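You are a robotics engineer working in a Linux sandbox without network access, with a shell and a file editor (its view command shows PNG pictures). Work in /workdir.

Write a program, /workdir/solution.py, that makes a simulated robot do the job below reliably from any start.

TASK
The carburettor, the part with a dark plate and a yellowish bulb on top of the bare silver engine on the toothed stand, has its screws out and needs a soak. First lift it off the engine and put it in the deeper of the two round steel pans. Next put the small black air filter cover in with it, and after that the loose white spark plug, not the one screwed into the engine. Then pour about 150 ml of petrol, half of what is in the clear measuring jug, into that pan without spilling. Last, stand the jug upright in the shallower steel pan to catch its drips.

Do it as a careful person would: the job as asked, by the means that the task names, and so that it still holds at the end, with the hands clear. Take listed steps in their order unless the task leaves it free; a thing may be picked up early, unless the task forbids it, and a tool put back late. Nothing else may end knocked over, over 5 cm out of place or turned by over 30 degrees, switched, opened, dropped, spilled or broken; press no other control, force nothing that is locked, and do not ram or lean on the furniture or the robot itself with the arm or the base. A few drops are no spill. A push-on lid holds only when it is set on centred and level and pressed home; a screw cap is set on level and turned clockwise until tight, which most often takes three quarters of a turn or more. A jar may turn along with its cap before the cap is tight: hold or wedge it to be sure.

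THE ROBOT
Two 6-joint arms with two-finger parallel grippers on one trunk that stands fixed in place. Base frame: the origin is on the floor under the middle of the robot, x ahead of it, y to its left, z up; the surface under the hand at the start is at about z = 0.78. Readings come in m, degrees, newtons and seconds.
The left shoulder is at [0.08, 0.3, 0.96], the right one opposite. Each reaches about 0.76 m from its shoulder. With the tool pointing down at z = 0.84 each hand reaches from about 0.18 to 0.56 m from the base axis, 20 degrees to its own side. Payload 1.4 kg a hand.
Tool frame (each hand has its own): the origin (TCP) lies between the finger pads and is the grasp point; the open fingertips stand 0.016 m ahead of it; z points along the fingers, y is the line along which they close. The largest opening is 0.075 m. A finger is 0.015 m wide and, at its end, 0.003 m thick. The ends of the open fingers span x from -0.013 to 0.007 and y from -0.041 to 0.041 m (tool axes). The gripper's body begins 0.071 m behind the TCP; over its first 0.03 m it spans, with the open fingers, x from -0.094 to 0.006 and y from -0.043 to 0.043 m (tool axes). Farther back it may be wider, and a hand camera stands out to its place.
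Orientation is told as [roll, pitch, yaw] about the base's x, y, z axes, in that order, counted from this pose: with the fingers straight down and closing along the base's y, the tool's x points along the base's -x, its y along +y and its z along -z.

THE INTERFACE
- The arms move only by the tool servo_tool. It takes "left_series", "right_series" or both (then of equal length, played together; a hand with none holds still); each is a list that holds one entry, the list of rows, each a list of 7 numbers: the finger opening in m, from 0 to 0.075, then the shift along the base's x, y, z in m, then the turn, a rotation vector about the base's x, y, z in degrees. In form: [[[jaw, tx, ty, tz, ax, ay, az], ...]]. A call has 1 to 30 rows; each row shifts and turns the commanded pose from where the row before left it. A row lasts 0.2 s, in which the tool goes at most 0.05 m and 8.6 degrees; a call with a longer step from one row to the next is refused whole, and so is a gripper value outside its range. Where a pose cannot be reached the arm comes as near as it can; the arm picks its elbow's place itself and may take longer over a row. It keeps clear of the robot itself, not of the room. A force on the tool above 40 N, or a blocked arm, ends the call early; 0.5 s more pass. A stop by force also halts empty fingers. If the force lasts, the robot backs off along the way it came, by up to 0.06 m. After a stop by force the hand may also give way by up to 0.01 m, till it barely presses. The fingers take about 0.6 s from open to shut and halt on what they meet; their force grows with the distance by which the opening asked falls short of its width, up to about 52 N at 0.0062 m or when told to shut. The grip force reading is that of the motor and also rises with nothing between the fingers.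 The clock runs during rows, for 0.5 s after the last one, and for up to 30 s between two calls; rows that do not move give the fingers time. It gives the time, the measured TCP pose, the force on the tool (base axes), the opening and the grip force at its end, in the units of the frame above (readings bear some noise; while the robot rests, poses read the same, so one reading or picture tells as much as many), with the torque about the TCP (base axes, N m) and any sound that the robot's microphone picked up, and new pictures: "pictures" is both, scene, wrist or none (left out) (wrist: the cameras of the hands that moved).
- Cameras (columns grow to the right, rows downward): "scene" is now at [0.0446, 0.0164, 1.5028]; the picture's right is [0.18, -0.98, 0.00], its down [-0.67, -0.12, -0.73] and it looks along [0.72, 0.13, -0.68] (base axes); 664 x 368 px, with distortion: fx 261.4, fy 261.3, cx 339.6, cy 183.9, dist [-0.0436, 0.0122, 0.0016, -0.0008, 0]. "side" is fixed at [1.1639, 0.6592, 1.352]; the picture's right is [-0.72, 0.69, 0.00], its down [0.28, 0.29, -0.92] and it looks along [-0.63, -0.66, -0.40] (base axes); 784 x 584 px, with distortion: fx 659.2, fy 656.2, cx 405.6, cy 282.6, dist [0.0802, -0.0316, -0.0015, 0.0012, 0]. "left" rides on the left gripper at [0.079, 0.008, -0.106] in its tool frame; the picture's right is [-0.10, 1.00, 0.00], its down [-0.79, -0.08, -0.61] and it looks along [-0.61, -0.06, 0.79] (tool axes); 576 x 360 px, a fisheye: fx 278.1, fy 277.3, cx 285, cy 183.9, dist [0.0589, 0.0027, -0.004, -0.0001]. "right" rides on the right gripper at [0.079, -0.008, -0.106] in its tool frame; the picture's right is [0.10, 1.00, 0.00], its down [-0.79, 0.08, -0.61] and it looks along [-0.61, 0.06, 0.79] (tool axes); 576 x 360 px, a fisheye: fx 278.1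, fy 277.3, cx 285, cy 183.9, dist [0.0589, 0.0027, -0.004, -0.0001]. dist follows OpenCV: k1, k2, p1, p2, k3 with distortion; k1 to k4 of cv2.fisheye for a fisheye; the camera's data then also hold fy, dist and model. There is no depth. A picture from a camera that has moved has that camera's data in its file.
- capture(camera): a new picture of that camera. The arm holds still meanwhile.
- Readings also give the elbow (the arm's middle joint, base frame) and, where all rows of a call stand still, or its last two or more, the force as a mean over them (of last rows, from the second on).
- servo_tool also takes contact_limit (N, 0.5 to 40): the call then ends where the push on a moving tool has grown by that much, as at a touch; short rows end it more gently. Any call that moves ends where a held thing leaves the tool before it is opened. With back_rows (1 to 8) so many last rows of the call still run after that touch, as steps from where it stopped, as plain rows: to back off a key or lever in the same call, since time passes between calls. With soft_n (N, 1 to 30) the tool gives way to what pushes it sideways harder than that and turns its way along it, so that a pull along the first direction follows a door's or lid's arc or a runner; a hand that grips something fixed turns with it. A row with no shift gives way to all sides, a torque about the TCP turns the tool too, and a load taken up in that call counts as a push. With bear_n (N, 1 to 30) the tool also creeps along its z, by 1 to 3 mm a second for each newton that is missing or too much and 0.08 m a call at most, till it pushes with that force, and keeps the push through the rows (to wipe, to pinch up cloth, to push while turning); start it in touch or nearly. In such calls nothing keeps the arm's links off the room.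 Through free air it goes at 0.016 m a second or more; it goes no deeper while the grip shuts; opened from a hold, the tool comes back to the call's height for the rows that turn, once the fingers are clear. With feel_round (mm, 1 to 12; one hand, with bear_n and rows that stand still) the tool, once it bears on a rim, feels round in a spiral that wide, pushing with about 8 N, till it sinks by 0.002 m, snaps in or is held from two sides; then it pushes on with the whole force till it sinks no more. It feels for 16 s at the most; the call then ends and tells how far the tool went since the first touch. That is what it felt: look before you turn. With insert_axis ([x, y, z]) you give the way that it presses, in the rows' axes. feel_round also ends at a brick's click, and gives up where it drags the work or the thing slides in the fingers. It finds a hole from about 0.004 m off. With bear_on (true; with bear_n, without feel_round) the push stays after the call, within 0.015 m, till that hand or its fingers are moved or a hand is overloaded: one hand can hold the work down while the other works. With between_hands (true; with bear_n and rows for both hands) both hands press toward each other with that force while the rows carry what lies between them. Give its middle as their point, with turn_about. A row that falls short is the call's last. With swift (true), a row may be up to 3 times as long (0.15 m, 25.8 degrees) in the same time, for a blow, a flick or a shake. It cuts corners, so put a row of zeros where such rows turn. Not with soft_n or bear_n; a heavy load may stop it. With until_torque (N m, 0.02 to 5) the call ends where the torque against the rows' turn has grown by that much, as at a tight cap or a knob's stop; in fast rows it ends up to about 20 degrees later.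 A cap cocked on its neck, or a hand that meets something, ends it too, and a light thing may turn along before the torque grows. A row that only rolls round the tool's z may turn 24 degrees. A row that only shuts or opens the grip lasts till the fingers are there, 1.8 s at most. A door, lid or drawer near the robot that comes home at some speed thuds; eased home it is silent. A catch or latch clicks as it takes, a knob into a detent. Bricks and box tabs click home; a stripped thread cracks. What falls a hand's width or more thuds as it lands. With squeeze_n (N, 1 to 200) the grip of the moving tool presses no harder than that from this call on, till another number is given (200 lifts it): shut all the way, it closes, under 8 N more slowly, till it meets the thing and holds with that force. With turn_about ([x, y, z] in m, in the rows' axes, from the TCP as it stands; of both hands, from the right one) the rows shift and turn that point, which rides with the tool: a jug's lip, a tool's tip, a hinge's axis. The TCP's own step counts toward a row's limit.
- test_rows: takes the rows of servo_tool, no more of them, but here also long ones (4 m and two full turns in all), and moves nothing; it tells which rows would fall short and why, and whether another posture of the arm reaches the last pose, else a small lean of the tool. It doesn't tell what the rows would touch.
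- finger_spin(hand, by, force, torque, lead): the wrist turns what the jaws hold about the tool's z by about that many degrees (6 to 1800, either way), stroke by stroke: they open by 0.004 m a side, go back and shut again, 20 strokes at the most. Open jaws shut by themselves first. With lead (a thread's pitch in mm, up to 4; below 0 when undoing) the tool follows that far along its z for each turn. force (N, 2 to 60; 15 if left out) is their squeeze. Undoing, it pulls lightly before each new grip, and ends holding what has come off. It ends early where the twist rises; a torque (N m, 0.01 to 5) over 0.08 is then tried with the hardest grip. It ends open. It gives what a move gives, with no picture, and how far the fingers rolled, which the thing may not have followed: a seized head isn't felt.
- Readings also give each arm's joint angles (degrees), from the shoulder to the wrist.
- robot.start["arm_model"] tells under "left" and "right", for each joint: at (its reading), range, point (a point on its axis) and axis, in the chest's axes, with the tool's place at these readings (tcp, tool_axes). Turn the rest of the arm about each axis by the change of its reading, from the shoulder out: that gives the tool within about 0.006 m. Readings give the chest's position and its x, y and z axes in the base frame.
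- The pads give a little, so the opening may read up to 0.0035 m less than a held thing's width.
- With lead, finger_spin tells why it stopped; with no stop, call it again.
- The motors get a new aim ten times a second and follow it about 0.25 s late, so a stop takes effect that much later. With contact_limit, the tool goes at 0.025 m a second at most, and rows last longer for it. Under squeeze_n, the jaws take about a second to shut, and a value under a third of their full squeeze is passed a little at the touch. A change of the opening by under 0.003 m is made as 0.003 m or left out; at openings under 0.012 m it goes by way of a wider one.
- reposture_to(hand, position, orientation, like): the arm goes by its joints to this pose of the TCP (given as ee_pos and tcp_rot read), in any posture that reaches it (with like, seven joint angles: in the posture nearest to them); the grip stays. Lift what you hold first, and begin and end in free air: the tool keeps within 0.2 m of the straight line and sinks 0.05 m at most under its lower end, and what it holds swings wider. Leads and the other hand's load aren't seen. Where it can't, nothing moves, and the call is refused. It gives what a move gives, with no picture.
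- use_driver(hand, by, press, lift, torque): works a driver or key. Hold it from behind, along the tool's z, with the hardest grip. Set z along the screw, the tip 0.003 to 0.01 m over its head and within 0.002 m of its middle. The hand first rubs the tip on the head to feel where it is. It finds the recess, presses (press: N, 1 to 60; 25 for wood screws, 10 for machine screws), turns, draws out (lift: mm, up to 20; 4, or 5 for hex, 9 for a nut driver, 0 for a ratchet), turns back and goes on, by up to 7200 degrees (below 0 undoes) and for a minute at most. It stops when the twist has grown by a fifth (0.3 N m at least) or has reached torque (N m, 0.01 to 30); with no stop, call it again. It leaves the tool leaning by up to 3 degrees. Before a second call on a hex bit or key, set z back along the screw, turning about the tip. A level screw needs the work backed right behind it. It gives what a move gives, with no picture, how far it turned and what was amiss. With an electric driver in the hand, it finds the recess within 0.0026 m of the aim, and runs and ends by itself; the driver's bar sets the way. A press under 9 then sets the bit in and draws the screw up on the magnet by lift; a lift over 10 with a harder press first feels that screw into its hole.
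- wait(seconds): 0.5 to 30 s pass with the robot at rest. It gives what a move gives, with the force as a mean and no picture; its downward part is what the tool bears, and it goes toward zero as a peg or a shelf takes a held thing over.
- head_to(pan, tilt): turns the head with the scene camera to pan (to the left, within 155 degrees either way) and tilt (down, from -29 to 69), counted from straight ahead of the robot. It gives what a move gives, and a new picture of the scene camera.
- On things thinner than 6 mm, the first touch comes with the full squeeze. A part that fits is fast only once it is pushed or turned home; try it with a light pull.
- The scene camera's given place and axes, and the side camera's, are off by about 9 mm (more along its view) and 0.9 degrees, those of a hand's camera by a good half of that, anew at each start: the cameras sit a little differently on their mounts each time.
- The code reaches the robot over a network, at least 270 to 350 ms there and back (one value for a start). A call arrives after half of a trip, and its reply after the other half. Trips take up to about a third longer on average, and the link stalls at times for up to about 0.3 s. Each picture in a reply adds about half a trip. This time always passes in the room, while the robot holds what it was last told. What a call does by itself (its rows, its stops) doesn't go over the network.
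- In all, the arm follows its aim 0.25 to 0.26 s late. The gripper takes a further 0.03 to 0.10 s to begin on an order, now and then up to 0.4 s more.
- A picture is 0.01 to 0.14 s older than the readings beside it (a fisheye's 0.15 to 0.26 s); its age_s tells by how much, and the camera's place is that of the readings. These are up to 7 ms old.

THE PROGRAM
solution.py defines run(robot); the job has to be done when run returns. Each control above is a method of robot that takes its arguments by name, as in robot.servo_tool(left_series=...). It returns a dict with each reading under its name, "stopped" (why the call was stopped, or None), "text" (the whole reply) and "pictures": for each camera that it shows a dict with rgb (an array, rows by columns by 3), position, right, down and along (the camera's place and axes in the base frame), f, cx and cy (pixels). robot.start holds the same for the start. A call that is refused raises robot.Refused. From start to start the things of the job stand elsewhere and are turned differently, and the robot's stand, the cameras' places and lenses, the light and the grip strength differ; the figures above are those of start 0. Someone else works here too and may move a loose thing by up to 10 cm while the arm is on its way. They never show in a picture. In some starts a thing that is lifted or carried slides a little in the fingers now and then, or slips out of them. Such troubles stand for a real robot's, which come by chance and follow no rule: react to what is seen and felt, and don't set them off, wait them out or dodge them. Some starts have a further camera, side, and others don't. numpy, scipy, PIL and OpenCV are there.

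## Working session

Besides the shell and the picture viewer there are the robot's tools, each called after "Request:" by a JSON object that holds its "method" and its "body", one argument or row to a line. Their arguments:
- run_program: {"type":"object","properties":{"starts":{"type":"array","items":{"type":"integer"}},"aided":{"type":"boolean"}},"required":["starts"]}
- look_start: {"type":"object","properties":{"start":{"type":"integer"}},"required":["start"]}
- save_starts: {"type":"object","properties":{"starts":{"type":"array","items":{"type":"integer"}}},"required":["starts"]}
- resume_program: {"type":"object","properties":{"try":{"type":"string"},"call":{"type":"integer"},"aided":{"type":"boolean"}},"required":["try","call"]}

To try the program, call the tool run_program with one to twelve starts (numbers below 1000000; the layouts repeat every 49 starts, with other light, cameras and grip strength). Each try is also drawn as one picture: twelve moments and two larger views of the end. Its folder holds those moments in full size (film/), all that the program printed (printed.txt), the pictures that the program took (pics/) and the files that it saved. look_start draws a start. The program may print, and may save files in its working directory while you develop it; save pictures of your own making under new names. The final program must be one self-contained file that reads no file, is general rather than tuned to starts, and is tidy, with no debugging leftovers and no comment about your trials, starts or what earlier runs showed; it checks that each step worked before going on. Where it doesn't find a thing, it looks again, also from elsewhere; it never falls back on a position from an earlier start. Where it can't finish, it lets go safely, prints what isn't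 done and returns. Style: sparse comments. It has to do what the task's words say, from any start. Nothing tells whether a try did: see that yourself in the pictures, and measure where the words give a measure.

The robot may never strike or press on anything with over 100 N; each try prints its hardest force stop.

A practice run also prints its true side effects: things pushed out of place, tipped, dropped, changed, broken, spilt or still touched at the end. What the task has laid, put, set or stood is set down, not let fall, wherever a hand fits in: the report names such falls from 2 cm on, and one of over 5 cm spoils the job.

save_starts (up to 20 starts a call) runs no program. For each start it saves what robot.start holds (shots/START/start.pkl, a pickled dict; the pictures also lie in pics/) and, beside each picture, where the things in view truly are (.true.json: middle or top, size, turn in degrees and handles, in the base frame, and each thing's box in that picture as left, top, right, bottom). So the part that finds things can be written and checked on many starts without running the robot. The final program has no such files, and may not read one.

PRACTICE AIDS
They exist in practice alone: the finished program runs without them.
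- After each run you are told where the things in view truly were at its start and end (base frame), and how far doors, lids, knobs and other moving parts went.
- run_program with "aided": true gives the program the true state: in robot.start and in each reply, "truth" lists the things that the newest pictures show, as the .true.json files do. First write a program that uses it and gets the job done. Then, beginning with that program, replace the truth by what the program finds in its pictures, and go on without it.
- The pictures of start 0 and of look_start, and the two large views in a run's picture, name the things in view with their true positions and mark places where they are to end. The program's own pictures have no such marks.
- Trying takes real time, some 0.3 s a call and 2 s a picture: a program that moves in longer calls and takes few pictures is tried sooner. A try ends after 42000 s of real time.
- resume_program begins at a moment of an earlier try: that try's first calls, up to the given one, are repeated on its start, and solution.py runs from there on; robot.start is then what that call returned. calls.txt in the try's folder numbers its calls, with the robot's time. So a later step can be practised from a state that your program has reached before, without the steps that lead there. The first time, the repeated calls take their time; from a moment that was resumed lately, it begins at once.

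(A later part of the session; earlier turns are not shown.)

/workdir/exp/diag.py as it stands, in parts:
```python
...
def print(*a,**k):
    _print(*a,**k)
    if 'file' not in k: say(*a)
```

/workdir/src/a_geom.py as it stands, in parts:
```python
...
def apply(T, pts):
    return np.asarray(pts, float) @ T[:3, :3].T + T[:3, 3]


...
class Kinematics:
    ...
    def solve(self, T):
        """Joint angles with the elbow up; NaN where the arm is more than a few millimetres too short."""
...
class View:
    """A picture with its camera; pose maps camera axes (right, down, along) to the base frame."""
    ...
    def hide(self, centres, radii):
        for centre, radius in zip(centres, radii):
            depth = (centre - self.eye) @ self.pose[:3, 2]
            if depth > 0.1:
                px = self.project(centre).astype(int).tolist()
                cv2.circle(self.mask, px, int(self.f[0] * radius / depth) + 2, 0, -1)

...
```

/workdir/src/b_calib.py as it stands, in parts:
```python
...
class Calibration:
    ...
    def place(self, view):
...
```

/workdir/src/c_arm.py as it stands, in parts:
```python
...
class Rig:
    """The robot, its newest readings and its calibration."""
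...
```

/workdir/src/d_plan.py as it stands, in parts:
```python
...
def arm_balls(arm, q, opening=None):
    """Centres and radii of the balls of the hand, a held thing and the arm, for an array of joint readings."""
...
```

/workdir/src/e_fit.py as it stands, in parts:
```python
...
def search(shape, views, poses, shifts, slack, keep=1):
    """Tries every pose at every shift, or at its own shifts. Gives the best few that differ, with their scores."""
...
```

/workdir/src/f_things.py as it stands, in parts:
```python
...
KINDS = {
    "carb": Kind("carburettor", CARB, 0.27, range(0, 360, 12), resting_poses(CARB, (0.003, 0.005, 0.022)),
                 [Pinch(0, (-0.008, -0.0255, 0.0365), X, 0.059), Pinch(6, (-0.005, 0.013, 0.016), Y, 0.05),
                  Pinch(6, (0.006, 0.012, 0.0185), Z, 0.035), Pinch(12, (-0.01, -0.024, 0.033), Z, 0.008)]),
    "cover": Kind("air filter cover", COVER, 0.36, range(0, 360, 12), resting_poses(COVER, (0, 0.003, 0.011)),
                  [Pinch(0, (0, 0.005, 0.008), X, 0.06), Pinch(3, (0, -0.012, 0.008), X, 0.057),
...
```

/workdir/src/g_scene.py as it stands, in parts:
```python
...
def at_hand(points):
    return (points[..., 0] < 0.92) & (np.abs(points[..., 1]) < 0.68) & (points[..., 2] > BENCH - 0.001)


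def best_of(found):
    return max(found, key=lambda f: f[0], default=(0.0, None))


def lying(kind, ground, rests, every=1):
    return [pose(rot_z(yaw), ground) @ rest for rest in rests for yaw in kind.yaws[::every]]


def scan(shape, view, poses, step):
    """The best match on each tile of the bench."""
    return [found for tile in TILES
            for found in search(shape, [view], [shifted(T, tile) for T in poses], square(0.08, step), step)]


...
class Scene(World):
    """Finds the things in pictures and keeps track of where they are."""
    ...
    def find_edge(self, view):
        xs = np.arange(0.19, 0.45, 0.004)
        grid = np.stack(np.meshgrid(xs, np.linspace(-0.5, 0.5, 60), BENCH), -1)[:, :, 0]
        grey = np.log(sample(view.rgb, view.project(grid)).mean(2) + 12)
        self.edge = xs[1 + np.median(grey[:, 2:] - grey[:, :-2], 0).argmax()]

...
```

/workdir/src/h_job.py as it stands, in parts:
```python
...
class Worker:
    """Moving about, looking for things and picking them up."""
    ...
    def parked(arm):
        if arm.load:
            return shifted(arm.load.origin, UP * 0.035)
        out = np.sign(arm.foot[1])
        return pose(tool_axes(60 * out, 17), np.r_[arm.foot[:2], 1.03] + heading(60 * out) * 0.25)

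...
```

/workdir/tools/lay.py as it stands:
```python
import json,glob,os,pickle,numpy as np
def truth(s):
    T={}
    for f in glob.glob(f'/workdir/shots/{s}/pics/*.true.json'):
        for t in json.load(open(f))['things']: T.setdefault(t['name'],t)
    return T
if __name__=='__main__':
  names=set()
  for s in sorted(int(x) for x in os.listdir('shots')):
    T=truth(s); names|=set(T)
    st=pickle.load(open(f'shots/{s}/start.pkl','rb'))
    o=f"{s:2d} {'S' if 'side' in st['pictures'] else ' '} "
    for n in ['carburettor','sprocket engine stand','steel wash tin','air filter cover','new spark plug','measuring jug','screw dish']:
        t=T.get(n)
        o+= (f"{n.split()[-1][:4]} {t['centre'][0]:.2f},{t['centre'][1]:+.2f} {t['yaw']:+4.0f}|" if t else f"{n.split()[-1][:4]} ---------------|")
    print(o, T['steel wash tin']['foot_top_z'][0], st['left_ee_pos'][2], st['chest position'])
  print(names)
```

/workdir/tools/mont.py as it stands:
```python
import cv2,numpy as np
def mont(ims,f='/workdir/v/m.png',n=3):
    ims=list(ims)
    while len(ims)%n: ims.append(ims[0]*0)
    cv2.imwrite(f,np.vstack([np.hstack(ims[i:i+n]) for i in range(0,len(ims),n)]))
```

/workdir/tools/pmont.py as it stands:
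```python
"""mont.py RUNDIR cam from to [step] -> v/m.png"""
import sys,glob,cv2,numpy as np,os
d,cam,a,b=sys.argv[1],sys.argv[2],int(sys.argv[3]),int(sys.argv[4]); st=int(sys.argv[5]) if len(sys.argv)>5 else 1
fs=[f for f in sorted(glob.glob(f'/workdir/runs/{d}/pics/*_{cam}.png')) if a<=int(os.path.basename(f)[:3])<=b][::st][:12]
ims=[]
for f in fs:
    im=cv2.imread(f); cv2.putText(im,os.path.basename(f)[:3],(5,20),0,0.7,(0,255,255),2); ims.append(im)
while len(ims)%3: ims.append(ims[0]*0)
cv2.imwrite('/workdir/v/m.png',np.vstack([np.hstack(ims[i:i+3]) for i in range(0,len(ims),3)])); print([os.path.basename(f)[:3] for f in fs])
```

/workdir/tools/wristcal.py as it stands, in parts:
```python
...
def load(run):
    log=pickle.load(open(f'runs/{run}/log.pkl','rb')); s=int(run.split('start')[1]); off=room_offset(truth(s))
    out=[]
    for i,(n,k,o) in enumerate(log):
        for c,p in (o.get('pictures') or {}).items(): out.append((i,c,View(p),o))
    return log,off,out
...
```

View /workdir/v/m.png

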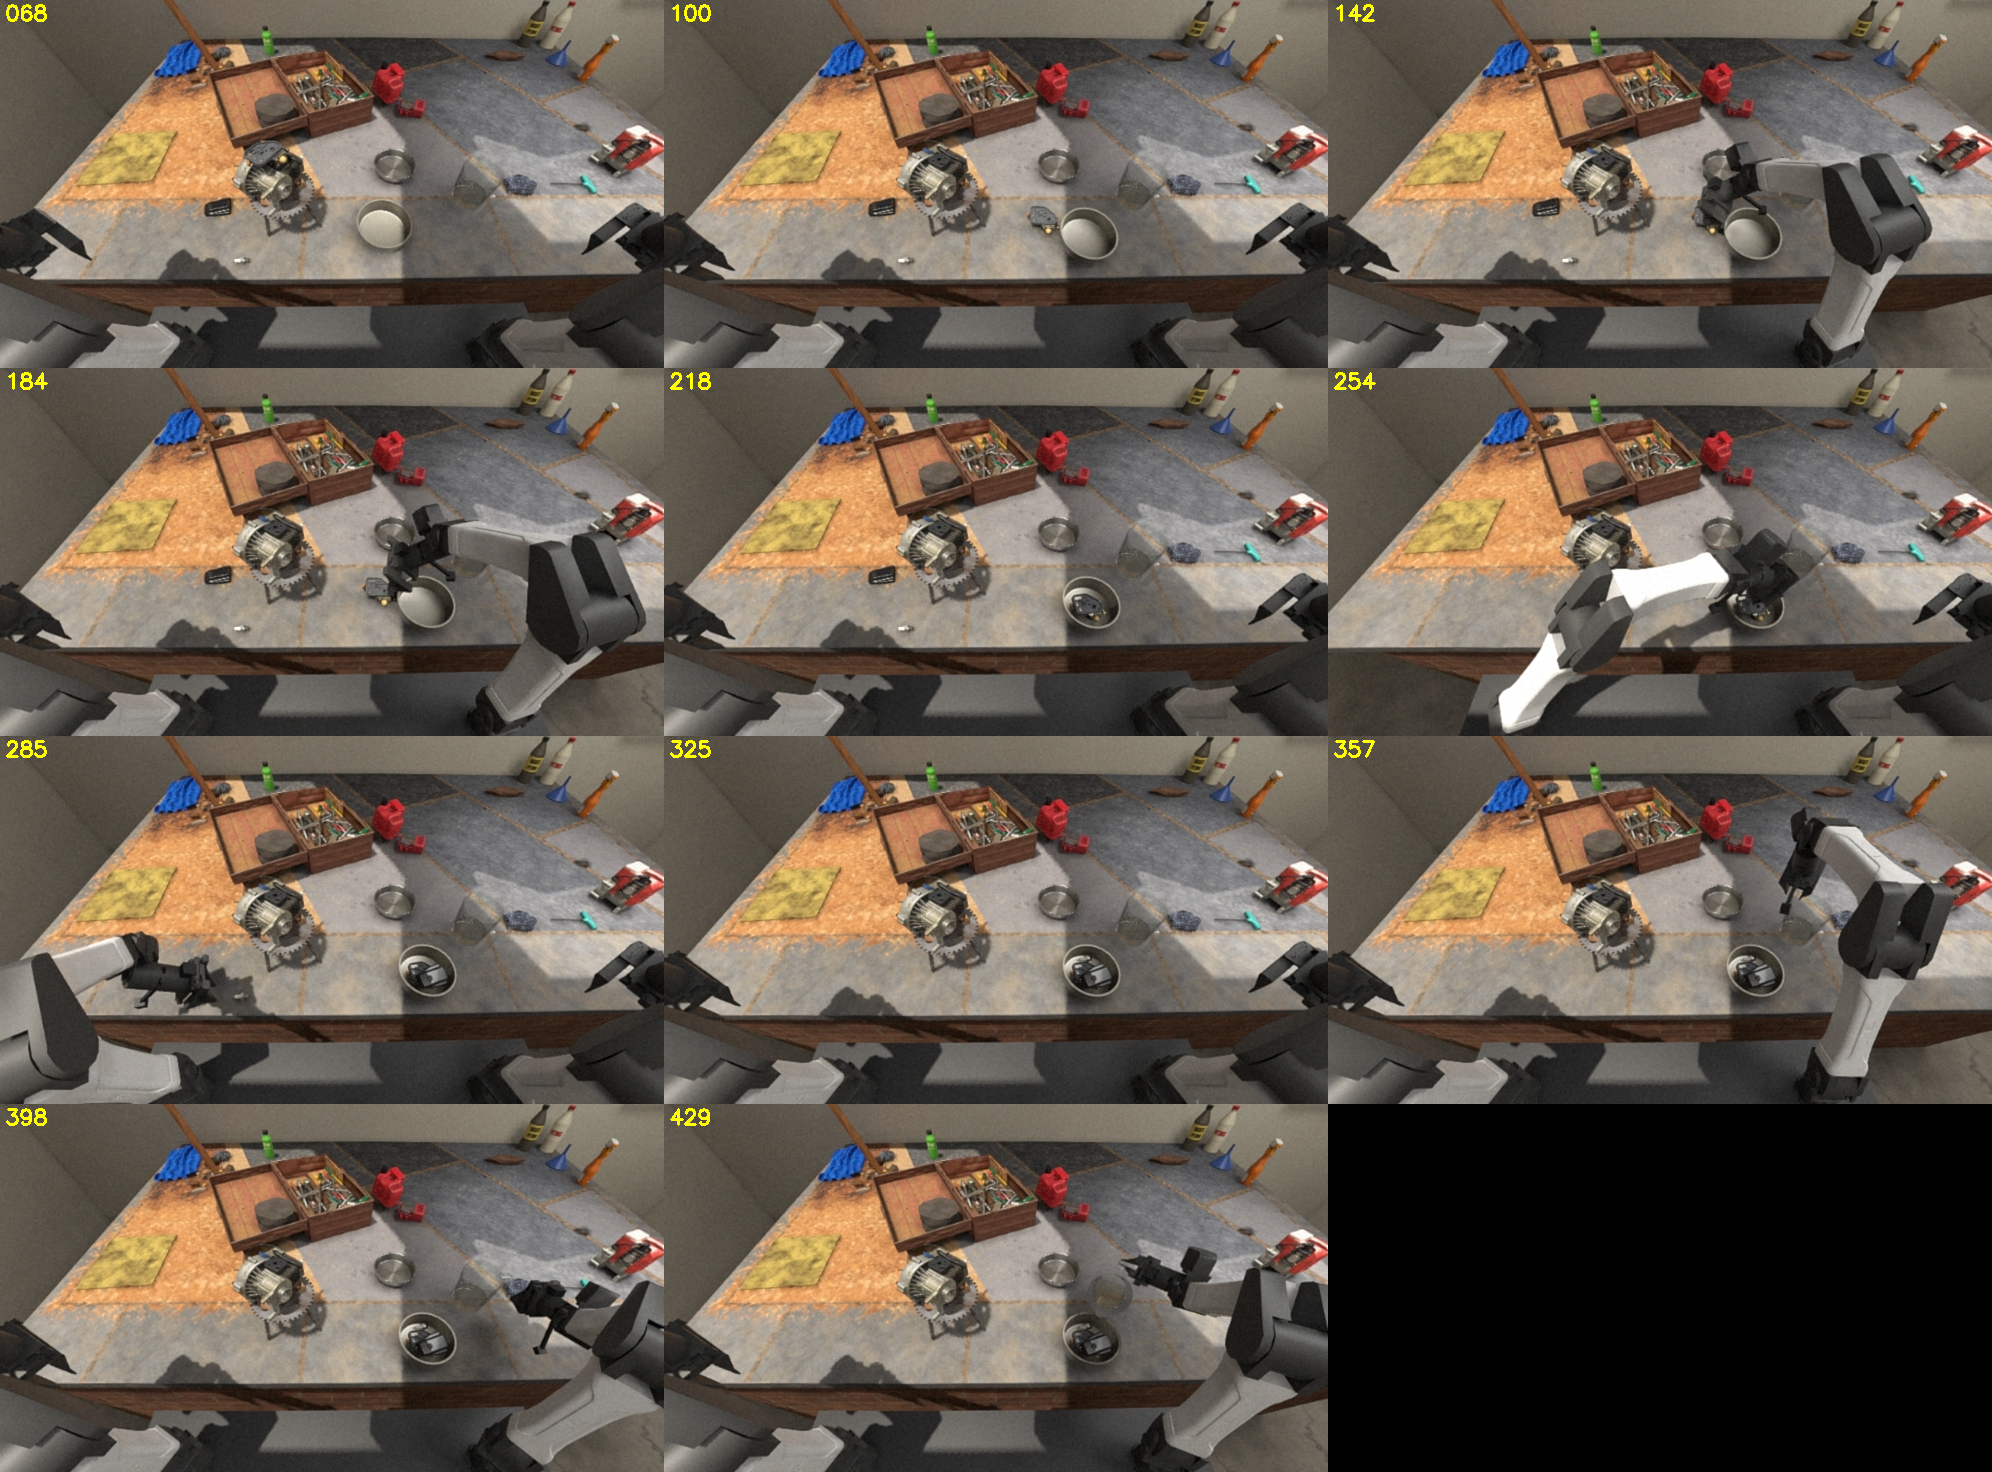

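```bash
cd /workdir; grep -H "Trouble" runs/0{1[7-9],2,3}*/printed.txt | sed 's/; the commanded.*//; s/runs.//; s/.printed.txt:Trouble//' | awk '{k=$1; $1=""; a[k]=a[k] "|" $0} END{for(k in a) print k, substr(a[k],1,200)}' | sort; ls -d runs/0{1[7-9],2,3}* | wc -l; sed -n 78,96p runs/031_start395/calls.txt | tr '\n' ';'
```

```text
017_start5: | something is in the way over the deep pan| no way to reach into the deep pan| things keep shifting| no way to reach into the deep pan
017_start9: | the air filter cover has been moved
018_start18: | stopped in row 1 (left hand): the held thing left the tool| the fingers missed the air filter cover| the spark plug has not stayed in the deep pan| no way to grip the spark plug| no way to grip the 
018_start19: | DEV DROP| the carburettor has been moved| no way to grip the carburettor| the fingers missed the carburettor| the fingers missed the carburettor| the carburettor is not where it was
018_start20: | DEV DROP| the fingers missed the carburettor| the carburettor has been moved| no way to grip the carburettor| the carburettor is not where it was| the carburettor is not where it was
018_start21: | DEV DROP
018_start24: | stopped in row 1 (left hand): the held thing left the tool| stopped in row 25 (left hand): the held thing left the tool| DEV DROP| no free way for the arm| no free way for the arm| no free way for t
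018_start26: | DEV DROP| the fingers missed the carburettor| the carburettor has been moved| the carburettor is not where it was| the carburettor is not where it was| no way to grip the carburettor
018_start28: | stopped in row 10 (left hand): the held thing left the tool| the carburettor is not where it was| the fingers missed the carburettor| the fingers missed the carburettor| the carburettor has been mov
018_start29: | DEV DROP| DEV DROP| the spark plug has been moved| the spark plug has been moved
019_start0: | the fingers have no proper hold
019_start17: | something is in the way over the shallow pan
019_start19: | DEV DROP| the carburettor is nowhere to be seen| the carburettor is nowhere to be seen| no way to grip the carburettor| the carburettor is nowhere to be seen| the carburettor is nowhere to be seen
019_start20: | DEV DROP
019_start25: | something is in the way over the shallow pan
019_start26: | DEV DROP
019_start28: | the fingers have no proper hold
020_start50: | DEV DROP| it slipped out of the fingers| the carburettor is nowhere to be seen| the carburettor is nowhere to be seen| the carburettor is nowhere to be seen| the carburettor is nowhere to be seen
020_start52: | DEV DROP| DEV DROP| DEV DROP
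020_start53: | DEV DROP| DEV DROP| the fingers have no proper hold| DEV DROP
020_start56: | DEV DROP| no free way for the arm| no free way for the arm| no free way for the arm| no free way for the arm| no free way for the arm| no free way for the arm| no free way for the arm| no free way f
020_start57: | DEV DROP| DEV DROP| DEV DROP
020_start60: | DEV DROP| the fingers have no proper hold| no way to grip the carburettor| DEV DROP| DEV DROP
020_start73: | DEV DROP| DEV DROP| DEV DROP
020_start76: | DEV DROP| DEV DROP
020_start80: | DEV DROP| DEV DROP
020_start81: | DEV DROP| DEV DROP| no way to turn the jug| no way to turn the jug| no way to turn the jug
021_start104: | things keep shifting| things keep shifting| things keep shifting| the petrol's level does not show| out of reach| out of reach| out of reach| out of reach| out of reach
021_start108: | the petrol's level does not show| the petrol's level does not show| the petrol's level does not show| the petrol's level does not show| the petrol's level does not show
021_start111: | the measuring jug is nowhere to be seen
021_start112: | stopped in row 9 (left hand): the held thing left the tool| the air filter cover has been moved
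021_start113: | stopped in row 25 (left hand): the held thing left the tool
023_start113: | DEV DROP| the air filter cover is not where it was| the air filter cover is not where it was| the air filter cover is nowhere to be seen| the air filter cover is nowhere to be seen| the air filter c
023_start115: | the air filter cover has been moved| DEV DROP| DEV DROP
023_start116: | DEV DROP| no way to grip the carburettor| no way to grip the carburettor| no way to grip the carburettor| no way to grip the carburettor| no way to grip the carburettor
023_start119: | DEV DROP| the carburettor is nowhere to be seen| the carburettor is nowhere to be seen| the carburettor is nowhere to be seen| the carburettor is nowhere to be seen| the carburettor is nowhere to be
023_start127: | DEV DROP| the air filter cover has been moved| DEV DROP
024_start228: | the carburettor is nowhere to be seen
024_start234: | the air filter cover has been moved
025_start249: | stopped in row 7 (left hand): the held thing left the tool| the carburettor is nowhere to be seen| the carburettor is nowhere to be seen| the carburettor is nowhere to be seen| the carburettor is no
025_start253: | stopped in row 1 (left hand): the force on the tool passed its limit at 40 N (the readings are from after the stop)
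025_start256: | the air filter cover has been moved
025_start266: | the air filter cover has been moved
025_start269: | stopped in row 9 (left hand): the held thing left the tool| the fingers have met something on their way| stopped in row 2 (left hand): the held thing left the tool
026_start294: | stopped in row 10 (left hand): the held thing left the tool
026_start296: | the air filter cover has been moved
026_start317: | the air filter cover has been moved
027_start43: | no free way for the arm| no free way for the arm| no free way for the arm| no free way for the arm| no free way for the arm| no free way for the arm| no free way for the arm| no free way for the arm
027_start44: | the air filter cover has been moved
027_start47: | the shallow pan is out of reach| the shallow pan is out of reach| the shallow pan is out of reach| the shallow pan is out of reach
027_start48: | stopped in row 10 (left hand): the held thing left the tool
030_start349: | the air filter cover has been moved
031_start395: | stopped in row 7 (left hand): the held thing left the tool| stopped in row 10 (right hand): the held thing left the tool
031_start397: | stopped in row 7 (left hand): the held thing left the tool
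031_start400: | stopped in row 1 (left hand): the force on the tool passed its limit at 40 N (the readings are from after the stop)
031_start403: | the measuring jug is nowhere to be seen| the measuring jug is nowhere to be seen| the measuring jug is nowhere to be seen| the measuring jug is nowhere to be seen| the jug's handle is out of reach
111
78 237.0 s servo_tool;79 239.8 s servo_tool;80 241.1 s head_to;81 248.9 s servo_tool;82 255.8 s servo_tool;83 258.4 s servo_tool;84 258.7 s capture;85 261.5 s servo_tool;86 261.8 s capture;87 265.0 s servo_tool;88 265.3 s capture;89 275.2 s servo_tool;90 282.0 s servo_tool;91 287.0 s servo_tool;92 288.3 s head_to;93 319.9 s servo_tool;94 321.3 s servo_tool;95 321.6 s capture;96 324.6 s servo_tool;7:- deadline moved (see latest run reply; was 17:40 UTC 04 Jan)
```

```bash
cd /workdir; cat > tools/jugstat.py <<'E'
"""margin of true vs false head guesses on stored overviews (uncalibrated head)"""
import sys; sys.path[:0]=['/workdir/tools']
from pure import *
part=int(sys.argv[1]); names={'jug':'measuring jug','tin':'steel wash tin','dish':'screw dish','cover':'air filter cover','plug':'new spark plug'}
ds=[d for d in sorted(glob.glob('/workdir/runs/0*')) if len(glob.glob(d+'/pics/*.png'))>30]
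for d in ds[part::2]:
    k=int(re.search(r'start(\d+)',d).group(1)); tr={}
    for f in glob.glob(f'/workdir/shots/{k%49}/pics/*.true.json'):
        for t in json.load(open(f))['things']: tr[t['name']]=t
    f=sorted(glob.glob(d+'/pics/*_scene.png'))[1]
    p=json.load(open(f[:-3]+'json')); p['rgb']=cv2.imread(f)[...,::-1].copy(); v=View(p)
    class R: start=pickle.load(open(f'/workdir/shots/{k%49}/start.pkl','rb'))
    rig=Rig(R); sc=Scene(rig); v=rig.cal.place(v)
    for arm in rig.arms:
        c,r=arm_balls(arm,arm.chain.solve(Worker.parked(arm))[None]); v.hide(c[0],r)
    sc.find_edge(v); out=f'{os.path.basename(d):14s} L{k%49:2d} edge {sc.edge:.3f}'
    for name in ('jug',):
        kind=KINDS[name]; poses=lying(kind,np.zeros(3),kind.rests[:1],max(1,len(kind.yaws)//15))
        fs=[(s,T) for s,T in scan(kind.shape,v,poses,0.004) if at_hand(apply(T,kind.shape.middle))]
        if names[name] not in tr: out+=' no truth'; continue
        c=np.array(tr[names[name]]['centre'][:2]); near=lambda T:np.linalg.norm(apply(T,kind.shape.middle)[:2]-c)<0.05
        g=best_of(f for f in fs if near(f[1])); b=best_of(f for f in fs if not near(f[1])); b2=best_of(f for f in fs if not near(f[1]) and f[1][0,3]>sc.edge)
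        out+=f' {name} at {c} true {g[0]:.3f} false {b[0]:.3f} onbench {b2[0]:.3f} {b2[1][:2,3].round(2)} margin {g[0]-b2[0]:.3f}'
    out+=' minx-edge %.3f'%(min(tr[n]['centre'][0] for n in names.values() if n in tr)-sc.edge)
    print(out,flush=True)
E
(python tools/jugstat.py 0 > /tmp/js0.txt 2>&1 & python tools/jugstat.py 1 > /tmp/js1.txt 2>&1; wait); cat /tmp/js0.txt /tmp/js1.txt | awk '{print $(NF-2), $0}' | sort -n | cut -d' ' -f2- | head -14; cat /tmp/js?.txt | awk '{print $NF}' | sort -n | head -5 | tr '\n' ' '; cat /tmp/js?.txt | sed 's/.*edge \(0...\+\) jug.*/\1/' | sort -n | cut -c1-5 | tr '\n' ' '
```

```text
025_start272   L27 edge 0.334 jug at [ 0.55  -0.387] true 0.216 false 0.251 onbench 0.251 [ 0.61 -0.26] margin -0.035 minx-edge 0.066
026_start296   L 2 edge 0.302 jug at [ 0.404 -0.453] true 0.249 false 0.270 onbench 0.270 [ 0.61 -0.18] margin -0.021 minx-edge 0.048
024_start229   L33 edge 0.250 jug at [ 0.417 -0.445] true 0.219 false 0.232 onbench 0.232 [ 0.53 -0.26] margin -0.014 minx-edge 0.049
023_start114   L16 edge 0.238 jug at [ 0.398 -0.351] true 0.226 false 0.238 onbench 0.238 [ 0.53 -0.16] margin -0.013 minx-edge 0.062
027_start41    L41 edge 0.318 jug at [ 0.478 -0.384] true 0.233 false 0.235 onbench 0.235 [ 0.58 -0.21] margin -0.002 minx-edge 0.032
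027_start48    L48 edge 0.250 jug at [ 0.403 -0.4  ] true 0.236 false 0.233 onbench 0.233 [ 0.28 -0.11] margin 0.002 minx-edge 0.050
024_start233   L37 edge 0.306 jug at [ 0.456 -0.386] true 0.238 false 0.235 onbench 0.235 [ 0.54 -0.06] margin 0.003 minx-edge 0.044
031_start404   L12 edge 0.274 jug at [ 0.444 -0.265] true 0.221 false 0.218 onbench 0.218 [ 0.53 -0.1 ] margin 0.003 minx-edge 0.076
031_start392   L 0 edge 0.338 jug at [ 0.541 -0.415] true 0.230 false 0.216 onbench 0.216 [ 0.38 -0.09] margin 0.013 minx-edge 0.062
030_start349   L 6 edge 0.342 jug at [ 0.422 -0.382] true 0.269 false 0.249 onbench 0.249 [ 0.34 -0.07] margin 0.020 minx-edge 0.058
024_start230   L34 edge 0.302 jug at [ 0.529 -0.325] true 0.267 false 0.246 onbench 0.246 [ 0.55 -0.05] margin 0.021 minx-edge 0.048
027_start46    L46 edge 0.302 jug at [ 0.484 -0.508] true 0.223 false 0.201 onbench 0.201 [ 0.38 -0.12] margin 0.023 minx-edge 0.048
024_start197   L 1 edge 0.246 jug at [ 0.501 -0.484] true 0.265 false 0.241 onbench 0.241 [0.84 0.14] margin 0.024 minx-edge 0.054
031_start394   L 2 edge 0.286 jug at [ 0.404 -0.453] true 0.265 false 0.240 onbench 0.240 [ 0.6  -0.16] margin 0.025 minx-edge 0.064
0.032 0.034 0.034 0.034 0.034 0.230 0.234 0.234 0.238 0.238 0.238 0.242 0.242 0.246 0.246 0.246 0.246 0.250 0.250 0.250 0.250 0.254 0.258 0.258 0.258 0.262 0.266 0.266 0.266 0.266 0.266 0.274 0.282 0.286 0.286 0.290 0.290 0.290 0.290 0.290 0.294 0.294 0.298 0.298 0.298 0.298 0.302 0.302 0.302 0.302 0.302 0.302 0.302 0.306 0.306 0.306 0.306 0.310 0.314 0.314 0.318 0.334 0.338 0.338 0.338 0.342 0.342 0.342 0.346 0.354 0.354 0.354 0.362 0.362 
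```

```bash
cd /workdir; cat tools/dev.py | head -120; ls runs/025_start253; grep -n -i -B8 -A6 "force on the tool" runs/025_start253/diag.txt | cut -c1-220
```

```text
import sys,os,pickle,json,glob
sys.path.insert(0,'/workdir/src'); sys.path.insert(0,'/workdir/tools')
from a_geom import *
from mont import mont
from lay import truth
np.set_printoptions(precision=4,suppress=True,linewidth=170)
Z=0.78
X0,X1,Y0,Y1=0.33,1.75,-1.3,0.95     # room frame = base frame of start 0
def room_offset(T):
    c=T['sprocket engine stand']['centre'] if 'sprocket engine stand' in T else None
    return np.array([round((0.557-c[0])/0.05)*0.05,round((0.165-c[1])/0.05)*0.05,0])
def grid(res):
    xs=np.arange(X1,X0,-res); ys=np.arange(Y1,Y0,-res)
    return np.stack(list(np.meshgrid(xs,ys,indexing='ij'))+[np.full((len(xs),len(ys)),Z)],-1)
def ortho(v,G,off=0,mask=None):
    P=G-off
    px=v.project(P).astype(np.float32)
    im=cv2.remap(v.rgb,px[...,0],px[...,1],cv2.INTER_CUBIC)
    loc=(P-v.eye)@v.pose[:3,:3]
    ok=v.inside(px)&(loc[...,2]>0.3*np.linalg.norm(loc,axis=-1))
    if mask is not None: ok&=cv2.remap(mask.astype(np.uint8),px[...,0],px[...,1],cv2.INTER_NEAREST)>0
    return im,ok
def feat(im,ok,s0=1.0,s1=5):
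    L=np.log(im.astype(np.float32)+12); w=ok.astype(np.float32)
    F=np.dstack([L.mean(2),1.5*(L[...,0]-L[...,2])])
    b=lambda a,s: cv2.GaussianBlur(a*w[...,None],(0,0),s)/np.maximum(cv2.GaussianBlur(w,(0,0),s),1e-3)[...,None]
    D=(b(F,s0)-b(F,s1))*w[...,None]
    e=np.sqrt(cv2.GaussianBlur((D**2).sum(2),(0,0),s1))+0.01
    return (D/e[...,None]).astype(np.float32)
def match(F,ok,M,mok,half,search,step,thr=0.45):
    out=[]
    H,W=ok.shape; m=half+search
    for i in range(m,H-m,step):
        for j in range(m,W-m,step):
            if not(ok[i,j] and mok[i,j]) or ok[i-half:i+half+1,j-half:j+half+1].mean()<0.85: continue
            r=cv2.matchTemplate(M[i-m:i+m+1,j-m:j+m+1],F[i-half:i+half+1,j-half:j+half+1],cv2.TM_CCORR_NORMED)
            _,mx,_,(b,a)=cv2.minMaxLoc(r)
            if mx<thr or not(0<a<2*search and 0<b<2*search): continue
            da=(r[a-1,b]-r[a+1,b])/(2*(r[a-1,b]+r[a+1,b]-2*mx)-1e-9); db=(r[a,b-1]-r[a,b+1])/(2*(r[a,b-1]+r[a,b+1]-2*mx)-1e-9)
            out.append((i,j,i+a-search+da,j+b-search+db,mx))
    return np.array(out).reshape(-1,5)
def fitpose(v,P,px,scales=(12,5,2,1,0.6)):
    T0=v.pose.copy(); x=np.zeros(6)
    mk=lambda x: pose(rot(x[:3])@T0[:3,:3],T0[:3,3]+x[3:])
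    for sc in scales:
        x=optimize.least_squares(lambda x:(v.project(P,mk(x))-px).ravel(),x,loss='cauchy',f_scale=sc,x_scale=0.01,max_nfev=25).x
    v.pose=mk(x); e=np.linalg.norm(v.project(P)-px,axis=1)
    return e
def align(v,G,res,M,mok,off,mask=None,half=14,search=12,step=14,thr=0.45,scales=(12,5,2,1,0.6)):
    im,ok=ortho(v,G,off,mask); m=match(feat(im,ok),ok,M,mok,half,search,step,thr)
    if len(m)<10: return np.array([99.])
    w=lambda i,j: np.stack([X1-i*res,Y1-j*res,np.full(len(i),Z)],-1)-off
    return fitpose(v,w(m[:,2],m[:,3]),v.project(w(m[:,0],m[:,1])),scales)
calls.txt
diag.txt
film
film.png
img0.pkl
img1.pkl
img2.pkl
img3.pkl
log.pkl
notes.pkl
pics
printed.txt
solution.py
5-[74] in_hand carb was err -1,-2,-0 yaw -2 tilt 3/2 now err -1,-3,1 yaw -2 tilt 3/2 w 0.0588 1s
6-[81] in_hand carb was err -2,-2,5 yaw -1 tilt 0/1 now err -2,-2,5 yaw -1 tilt 1/1 w 0.0588 1s
7-[82] track tin False was err 1,0,0 yaw 0 tilt 1/0 now err 1,-2,4 yaw 0 tilt 1/0 1s
8-[87] release carb [-10.  10.  27.]
9-[92] after carb 2 0.41 was err -3,-3,9 yaw -1 tilt 0/0 now err -3,2,0 yaw 2 tilt 3/0
10-[102] identify cover 3 0.56 err -0,0,0 yaw -1 tilt 0/0 guess err -2,1,0 yaw 5 tilt 0/0 1s
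11-[107] track cover False was err -0,0,0 yaw -1 tilt 0/0 now err -1,-1,-0 yaw 0 tilt 0/0 1s
12-[113] track cover False was err -1,-1,-0 yaw 0 tilt 0/0 now err -0,-1,-0 yaw 1 tilt 1/0 1s
13:[119]    [119] stopped: stopped in row 1 (left hand): the force on the tool passed its limit at 40 N (the readings are from after the stop); the commanded pose is now the measured one
14:[119] Trouble: stopped in row 1 (left hand): the force on the tool passed its limit at 40 N (the readings are from after the stop); the commanded pose is now the measured one
15-[132] identify tin 3 0.51 err 1,1,-0 yaw 0 tilt 0/0 guess err 0,-1,-1 yaw 0 tilt 0/0 1s
16-[143] identify cover 3 0.64 err -0,1,0 yaw -1 tilt 0/0 guess err -10,-8,0 yaw -180 tilt 180/0 6s
17-[150] track cover False was err -0,1,0 yaw -1 tilt 0/0 now err 0,-0,-0 yaw 1 tilt 1/0 1s
18-[157] track cover False was err 0,-0,-0 yaw 1 tilt 1/0 now err 0,-0,-0 yaw 0 tilt 1/0 1s
19-[165] in_hand cover was err 3,-1,1 yaw 0 tilt 2/2 now err 3,-1,1 yaw 1 tilt 2/2 w 0.0598 0s
20-[173] in_hand cover was err 2,-1,1 yaw 1 tilt 1/1 now err 2,-1,0 yaw 1 tilt 1/1 w 0.0597 0s
```

```bash
cd /workdir; cat tools/logio.py | head -60; cat tools/build.py; sed -n 1,40p tools/tr.py
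```

```text
import pickle,os,cv2
def load(run):
    d=f'/workdir/runs/{run}/'; log=pickle.load(open(d+'log.pkl','rb')); B=[]; i=0
    while os.path.exists(d+f'img{i}.pkl'): B+=pickle.load(open(d+f'img{i}.pkl','rb')); i+=1
    for p,b in zip([p for n,k,o in log for p in (o.get('pictures') or {}).values()],B): p['rgb']=cv2.imdecode(b,1)
    return log
import sys,re,glob
def body(f):
    return ''.join(l for l in open(f) if not re.match(r'from [a-z]_\w+ import \*',l)).strip('\n')
parts=[body(f) for f in sorted(glob.glob('/workdir/src/[a-z]_*.py'))]
if len(sys.argv)>1:
    parts.append(body('/workdir/exp/wrap.py'))
    parts+=[body(f'/workdir/exp/{n}.py') for n in sys.argv[1:] if n!='log']
open('/workdir/solution.py','w').write('\n\n\n'.join(parts)+'\n')
import sys; sys.path[:0]=['/workdir/tools','/workdir/src']
import pickle,numpy as np
np.set_printoptions(suppress=True,linewidth=200)
run,h=sys.argv[1:3]; log=pickle.load(open(f'/workdir/runs/{run}/log.pkl','rb')); cmd=np.array(log[0][2][h+'_ee_pos'])
for i,(n,k,o) in enumerate(log):
    r=np.array((k.get(h+'_series') or [[[0]*7]])[0]); cmd=cmd+r[:,1:4].sum(0)
    if int(sys.argv[3])<=i<=int(sys.argv[4]) and h+'_ee_pos' in o:
        print(i,n[:5],len(r),(r[:,1:4].sum(0)*1e3).round(1),r[:,4:].sum(0).round(1),o[h+'_ee_pos'],'lag',((cmd-o[h+'_ee_pos'])*1e3).round(),o[h+'_tcp_rot'],o[h+'_contact_force'],o[h+'_width'],(o['stopped'] or '')[:30])
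```

```bash
cd /workdir; python tools/tr.py 025_start253 left 108 122; python tools/tr.py 025_start253 left 152 166; python - <<'E'
import pickle
log=pickle.load(open('/workdir/runs/025_start253/log.pkl','rb'))
for i in (112,116,118,119,160,162): print(i,log[i][2].get('left_joint angles'))
E
ls runs/031_start400/pics | grep -v json | sed 's/.png//; s/_left/L/; s/_right/R/; s/_scene/S/' | tr '\n' ' ' | cut -c150-420;  python tools/pmont.py 031_start400 scene 118 190
```

```text
108 servo 4 [  9.4 -19.5 -38.1] [-0.2  0.2  1.5] [0.5417, 0.3935, 0.8534] lag [-1. -3. -7.] [-1.1, -30.0, -62.0] [-0.1, 0.4, 2.3] 0.0749 
109 servo 1 [-1.4 -2.5 -3.4] [0.1 0.4 0.4] [0.5398, 0.3918, 0.8478] lag [-1. -4. -5.] [-1.6, -30.0, -61.2] [6.9, 2.8, 1.7] 0.0749 
110 servo 1 [ 0.3 -1.   1.7] [ 0.3  0.1 -0.1] [0.5383, 0.3893, 0.8472] lag [ 1. -2. -2.] [-2.3, -29.7, -60.6] [0.5, 0.2, -0.2] 0.0749 
111 servo 1 [1.7 1.3 2.3] [ 0.3 -0.5 -0.3] [0.5398, 0.3897, 0.8488] lag [ 1. -1. -2.] [-2.0, -29.6, -60.9] [-7.3, -1.5, -0.8] 0.0749 
114 servo 4 [  5.3  -8.4 -14.1] [ 0.4 -0.3 -0.2] [0.5474, 0.3824, 0.8413] lag [-1. -2. -8.] [-0.6, -29.8, -61.9] [-1.5, 0.9, 1.4] 0.0749 
115 servo 1 [-2. -1. -6.] [0.  0.8 0.1] [0.5442, 0.3807, 0.831] lag [ 0. -2. -4.] [-1.5, -29.6, -61.5] [3.0, 2.0, 1.2] 0.0749 
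116 servo 1 [0.4 0.3 1.6] [0.1 0.  0.1] [0.5442, 0.3807, 0.8311] lag [ 1. -1. -3.] [-1.6, -29.6, -61.5] [-6.3, -1.7, 0.2] 0.0749 
117 servo 6 [  7.2 -11.6 -20.8] [ 0.3 -0.   0.2] [0.5516, 0.3697, 0.8128] lag [ 0. -2. -5.] [-1.6, -29.0, -61.3] [-1.3, 0.0, 1.1] 0.0749 
118 servo 1 [-0.2 -0.6 -2.2] [-0.2 -0.3  0. ] [0.5532, 0.3697, 0.8112] lag [-1. -3. -6.] [-1.0, -29.1, -61.5] [5.6, 2.3, 0.7] 0.0749 
119 servo 2 [0. 0. 0.] [0. 0. 0.] [0.5571, 0.3718, 0.8219] lag [ -5.  -5. -16.] [0.5, -29.8, -62.0] [-0.8, -0.6, 0.9] 0.0528 stopped in row 1 (left hand): 
120 wait 1 [0. 0. 0.] [0 0 0] [0.5571, 0.3719, 0.8219] lag [ -5.  -5. -16.] [0.5, -29.8, -62.0] [-1.0, 0.2, 1.8] 0.0528 
121 servo 2 [0. 0. 0.] [0. 0. 0.] [0.557, 0.3716, 0.8218] lag [ -5.  -5. -16.] [0.5, -29.7, -62.0] [-0.6, 0.2, 1.7] 0.0688 
122 servo 12 [-15.1  25.7  52.1] [-0.1 -0.   0. ] [0.5336, 0.3924, 0.8545] lag [3. 0. 3.] [-2.4, -28.6, -60.5] [0.3, -1.6, -3.3] 0.0688 
152 servo 1 [-2.2 -0.2 -4. ] [0.4 0.8 0.2] [0.5498, 0.3866, 0.836] lag [ -1.  -2. -12.] [-2.1, -30.0, -57.6] [-5.5, -2.5, 0.7] 0.0748 
153 servo 1 [-0.2  0.1  2. ] [ 0.4 -0.1 -0.2] [0.549, 0.3868, 0.8349] lag [-0. -2. -9.] [-2.0, -29.6, -57.8] [1.4, 2.2, -0.2] 0.0748 
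154 servo 1 [ 0.6 -0.1  3. ] [ 0.1 -0.3 -0. ] [0.5477, 0.3866, 0.8349] lag [ 1. -2. -6.] [-2.2, -29.4, -57.6] [4.7, 2.1, -0.9] 0.0748 
155 servo 1 [1.7 0.1 3. ] [ 0.  -0.5 -0.1] [0.5492, 0.3865, 0.8358] lag [ 2. -1. -4.] [-2.0, -29.4, -57.8] [-6.3, -1.3, -2.9] 0.0748 
158 servo 4 [  6.1  -8.7 -11.7] [ 0.3 -0.  -0.6] [0.555, 0.3778, 0.8321] lag [  2.  -1. -12.] [-1.2, -29.4, -58.9] [-3.5, -0.2, 0.6] 0.0748 
159 servo 1 [ 0.3  0.  -7.2] [-0.   0.5  0.1] [0.5569, 0.3778, 0.826] lag [  0.  -1. -13.] [-1.1, -29.4, -59.0] [-6.0, -1.5, 1.1] 0.0748 
160 servo 6 [  5.3 -11.9 -26.3] [-0.1  0.6  0.2] [0.5639, 0.3673, 0.8018] lag [ -1.  -3. -15.] [-1.3, -29.1, -58.7] [-2.7, 0.9, 1.4] 0.0748 
161 servo 1 [-1.6 -1.3 -1.9] [-0.2  0.3 -0. ] [0.562, 0.3659, 0.7974] lag [ -1.  -3. -13.] [-2.0, -29.0, -58.4] [4.2, 2.1, 1.2] 0.0748 
162 servo 2 [0. 0. 0.] [0. 0. 0.] [0.5619, 0.366, 0.7969] lag [ -1.  -3. -12.] [-2.0, -29.0, -58.4] [2.5, 1.2, 2.1] 0.0598 
163 wait 1 [0. 0. 0.] [0 0 0] [0.5619, 0.366, 0.7969] lag [ -1.  -3. -12.] [-2.0, -29.0, -58.4] [3.4, 2.3, 2.1] 0.0598 
164 servo 10 [ 0.  0. 50.] [0. 0. 0.] [0.5584, 0.3647, 0.8315] lag [ 3. -1.  3.] [-3.5, -28.5, -57.7] [8.7, 3.2, -1.2] 0.0598 
166 servo 30 [-32.8  -5.2  61.6] [  5.6 -20.7   5.1] [0.5262, 0.3584, 0.8983] lag [ 2. -0. -2.] [20.3, -34.4, -64.7] [5.0, 0.9, 0.2] 0.0598 
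112 None
116 [-14.6, 52.0, 0.0, 63.5, 58.5, 61.0, -74.9]
118 [-12.8, 54.1, 0.0, 64.2, 54.2, 61.8, -72.7]
119 [-13.1, 52.9, 0.0, 64.2, 54.0, 61.5, -72.7]
160 [-12.3, 56.8, 0.0, 61.5, 52.9, 62.1, -69.1]
162 [-12.2, 57.2, 0.0, 61.8, 52.7, 62.1, -69.1]
083L 084S 087L 088S 097L 101S 104L 113L 115L 120S 123L 125L 128L 137L 138S 144L 145S 160S 164L 167L 169L 174S 177L 179L 181L 186L 187S 193L 194S 202L 209S 212L 224L 227L 231S 234L 236L 238L 243L 244S 247L 248S 255L 262S 267L 278L 281L 285S 288R 290R 292R 296S 299R 301R 3
['120', '138', '145', '160', '174', '187']
```

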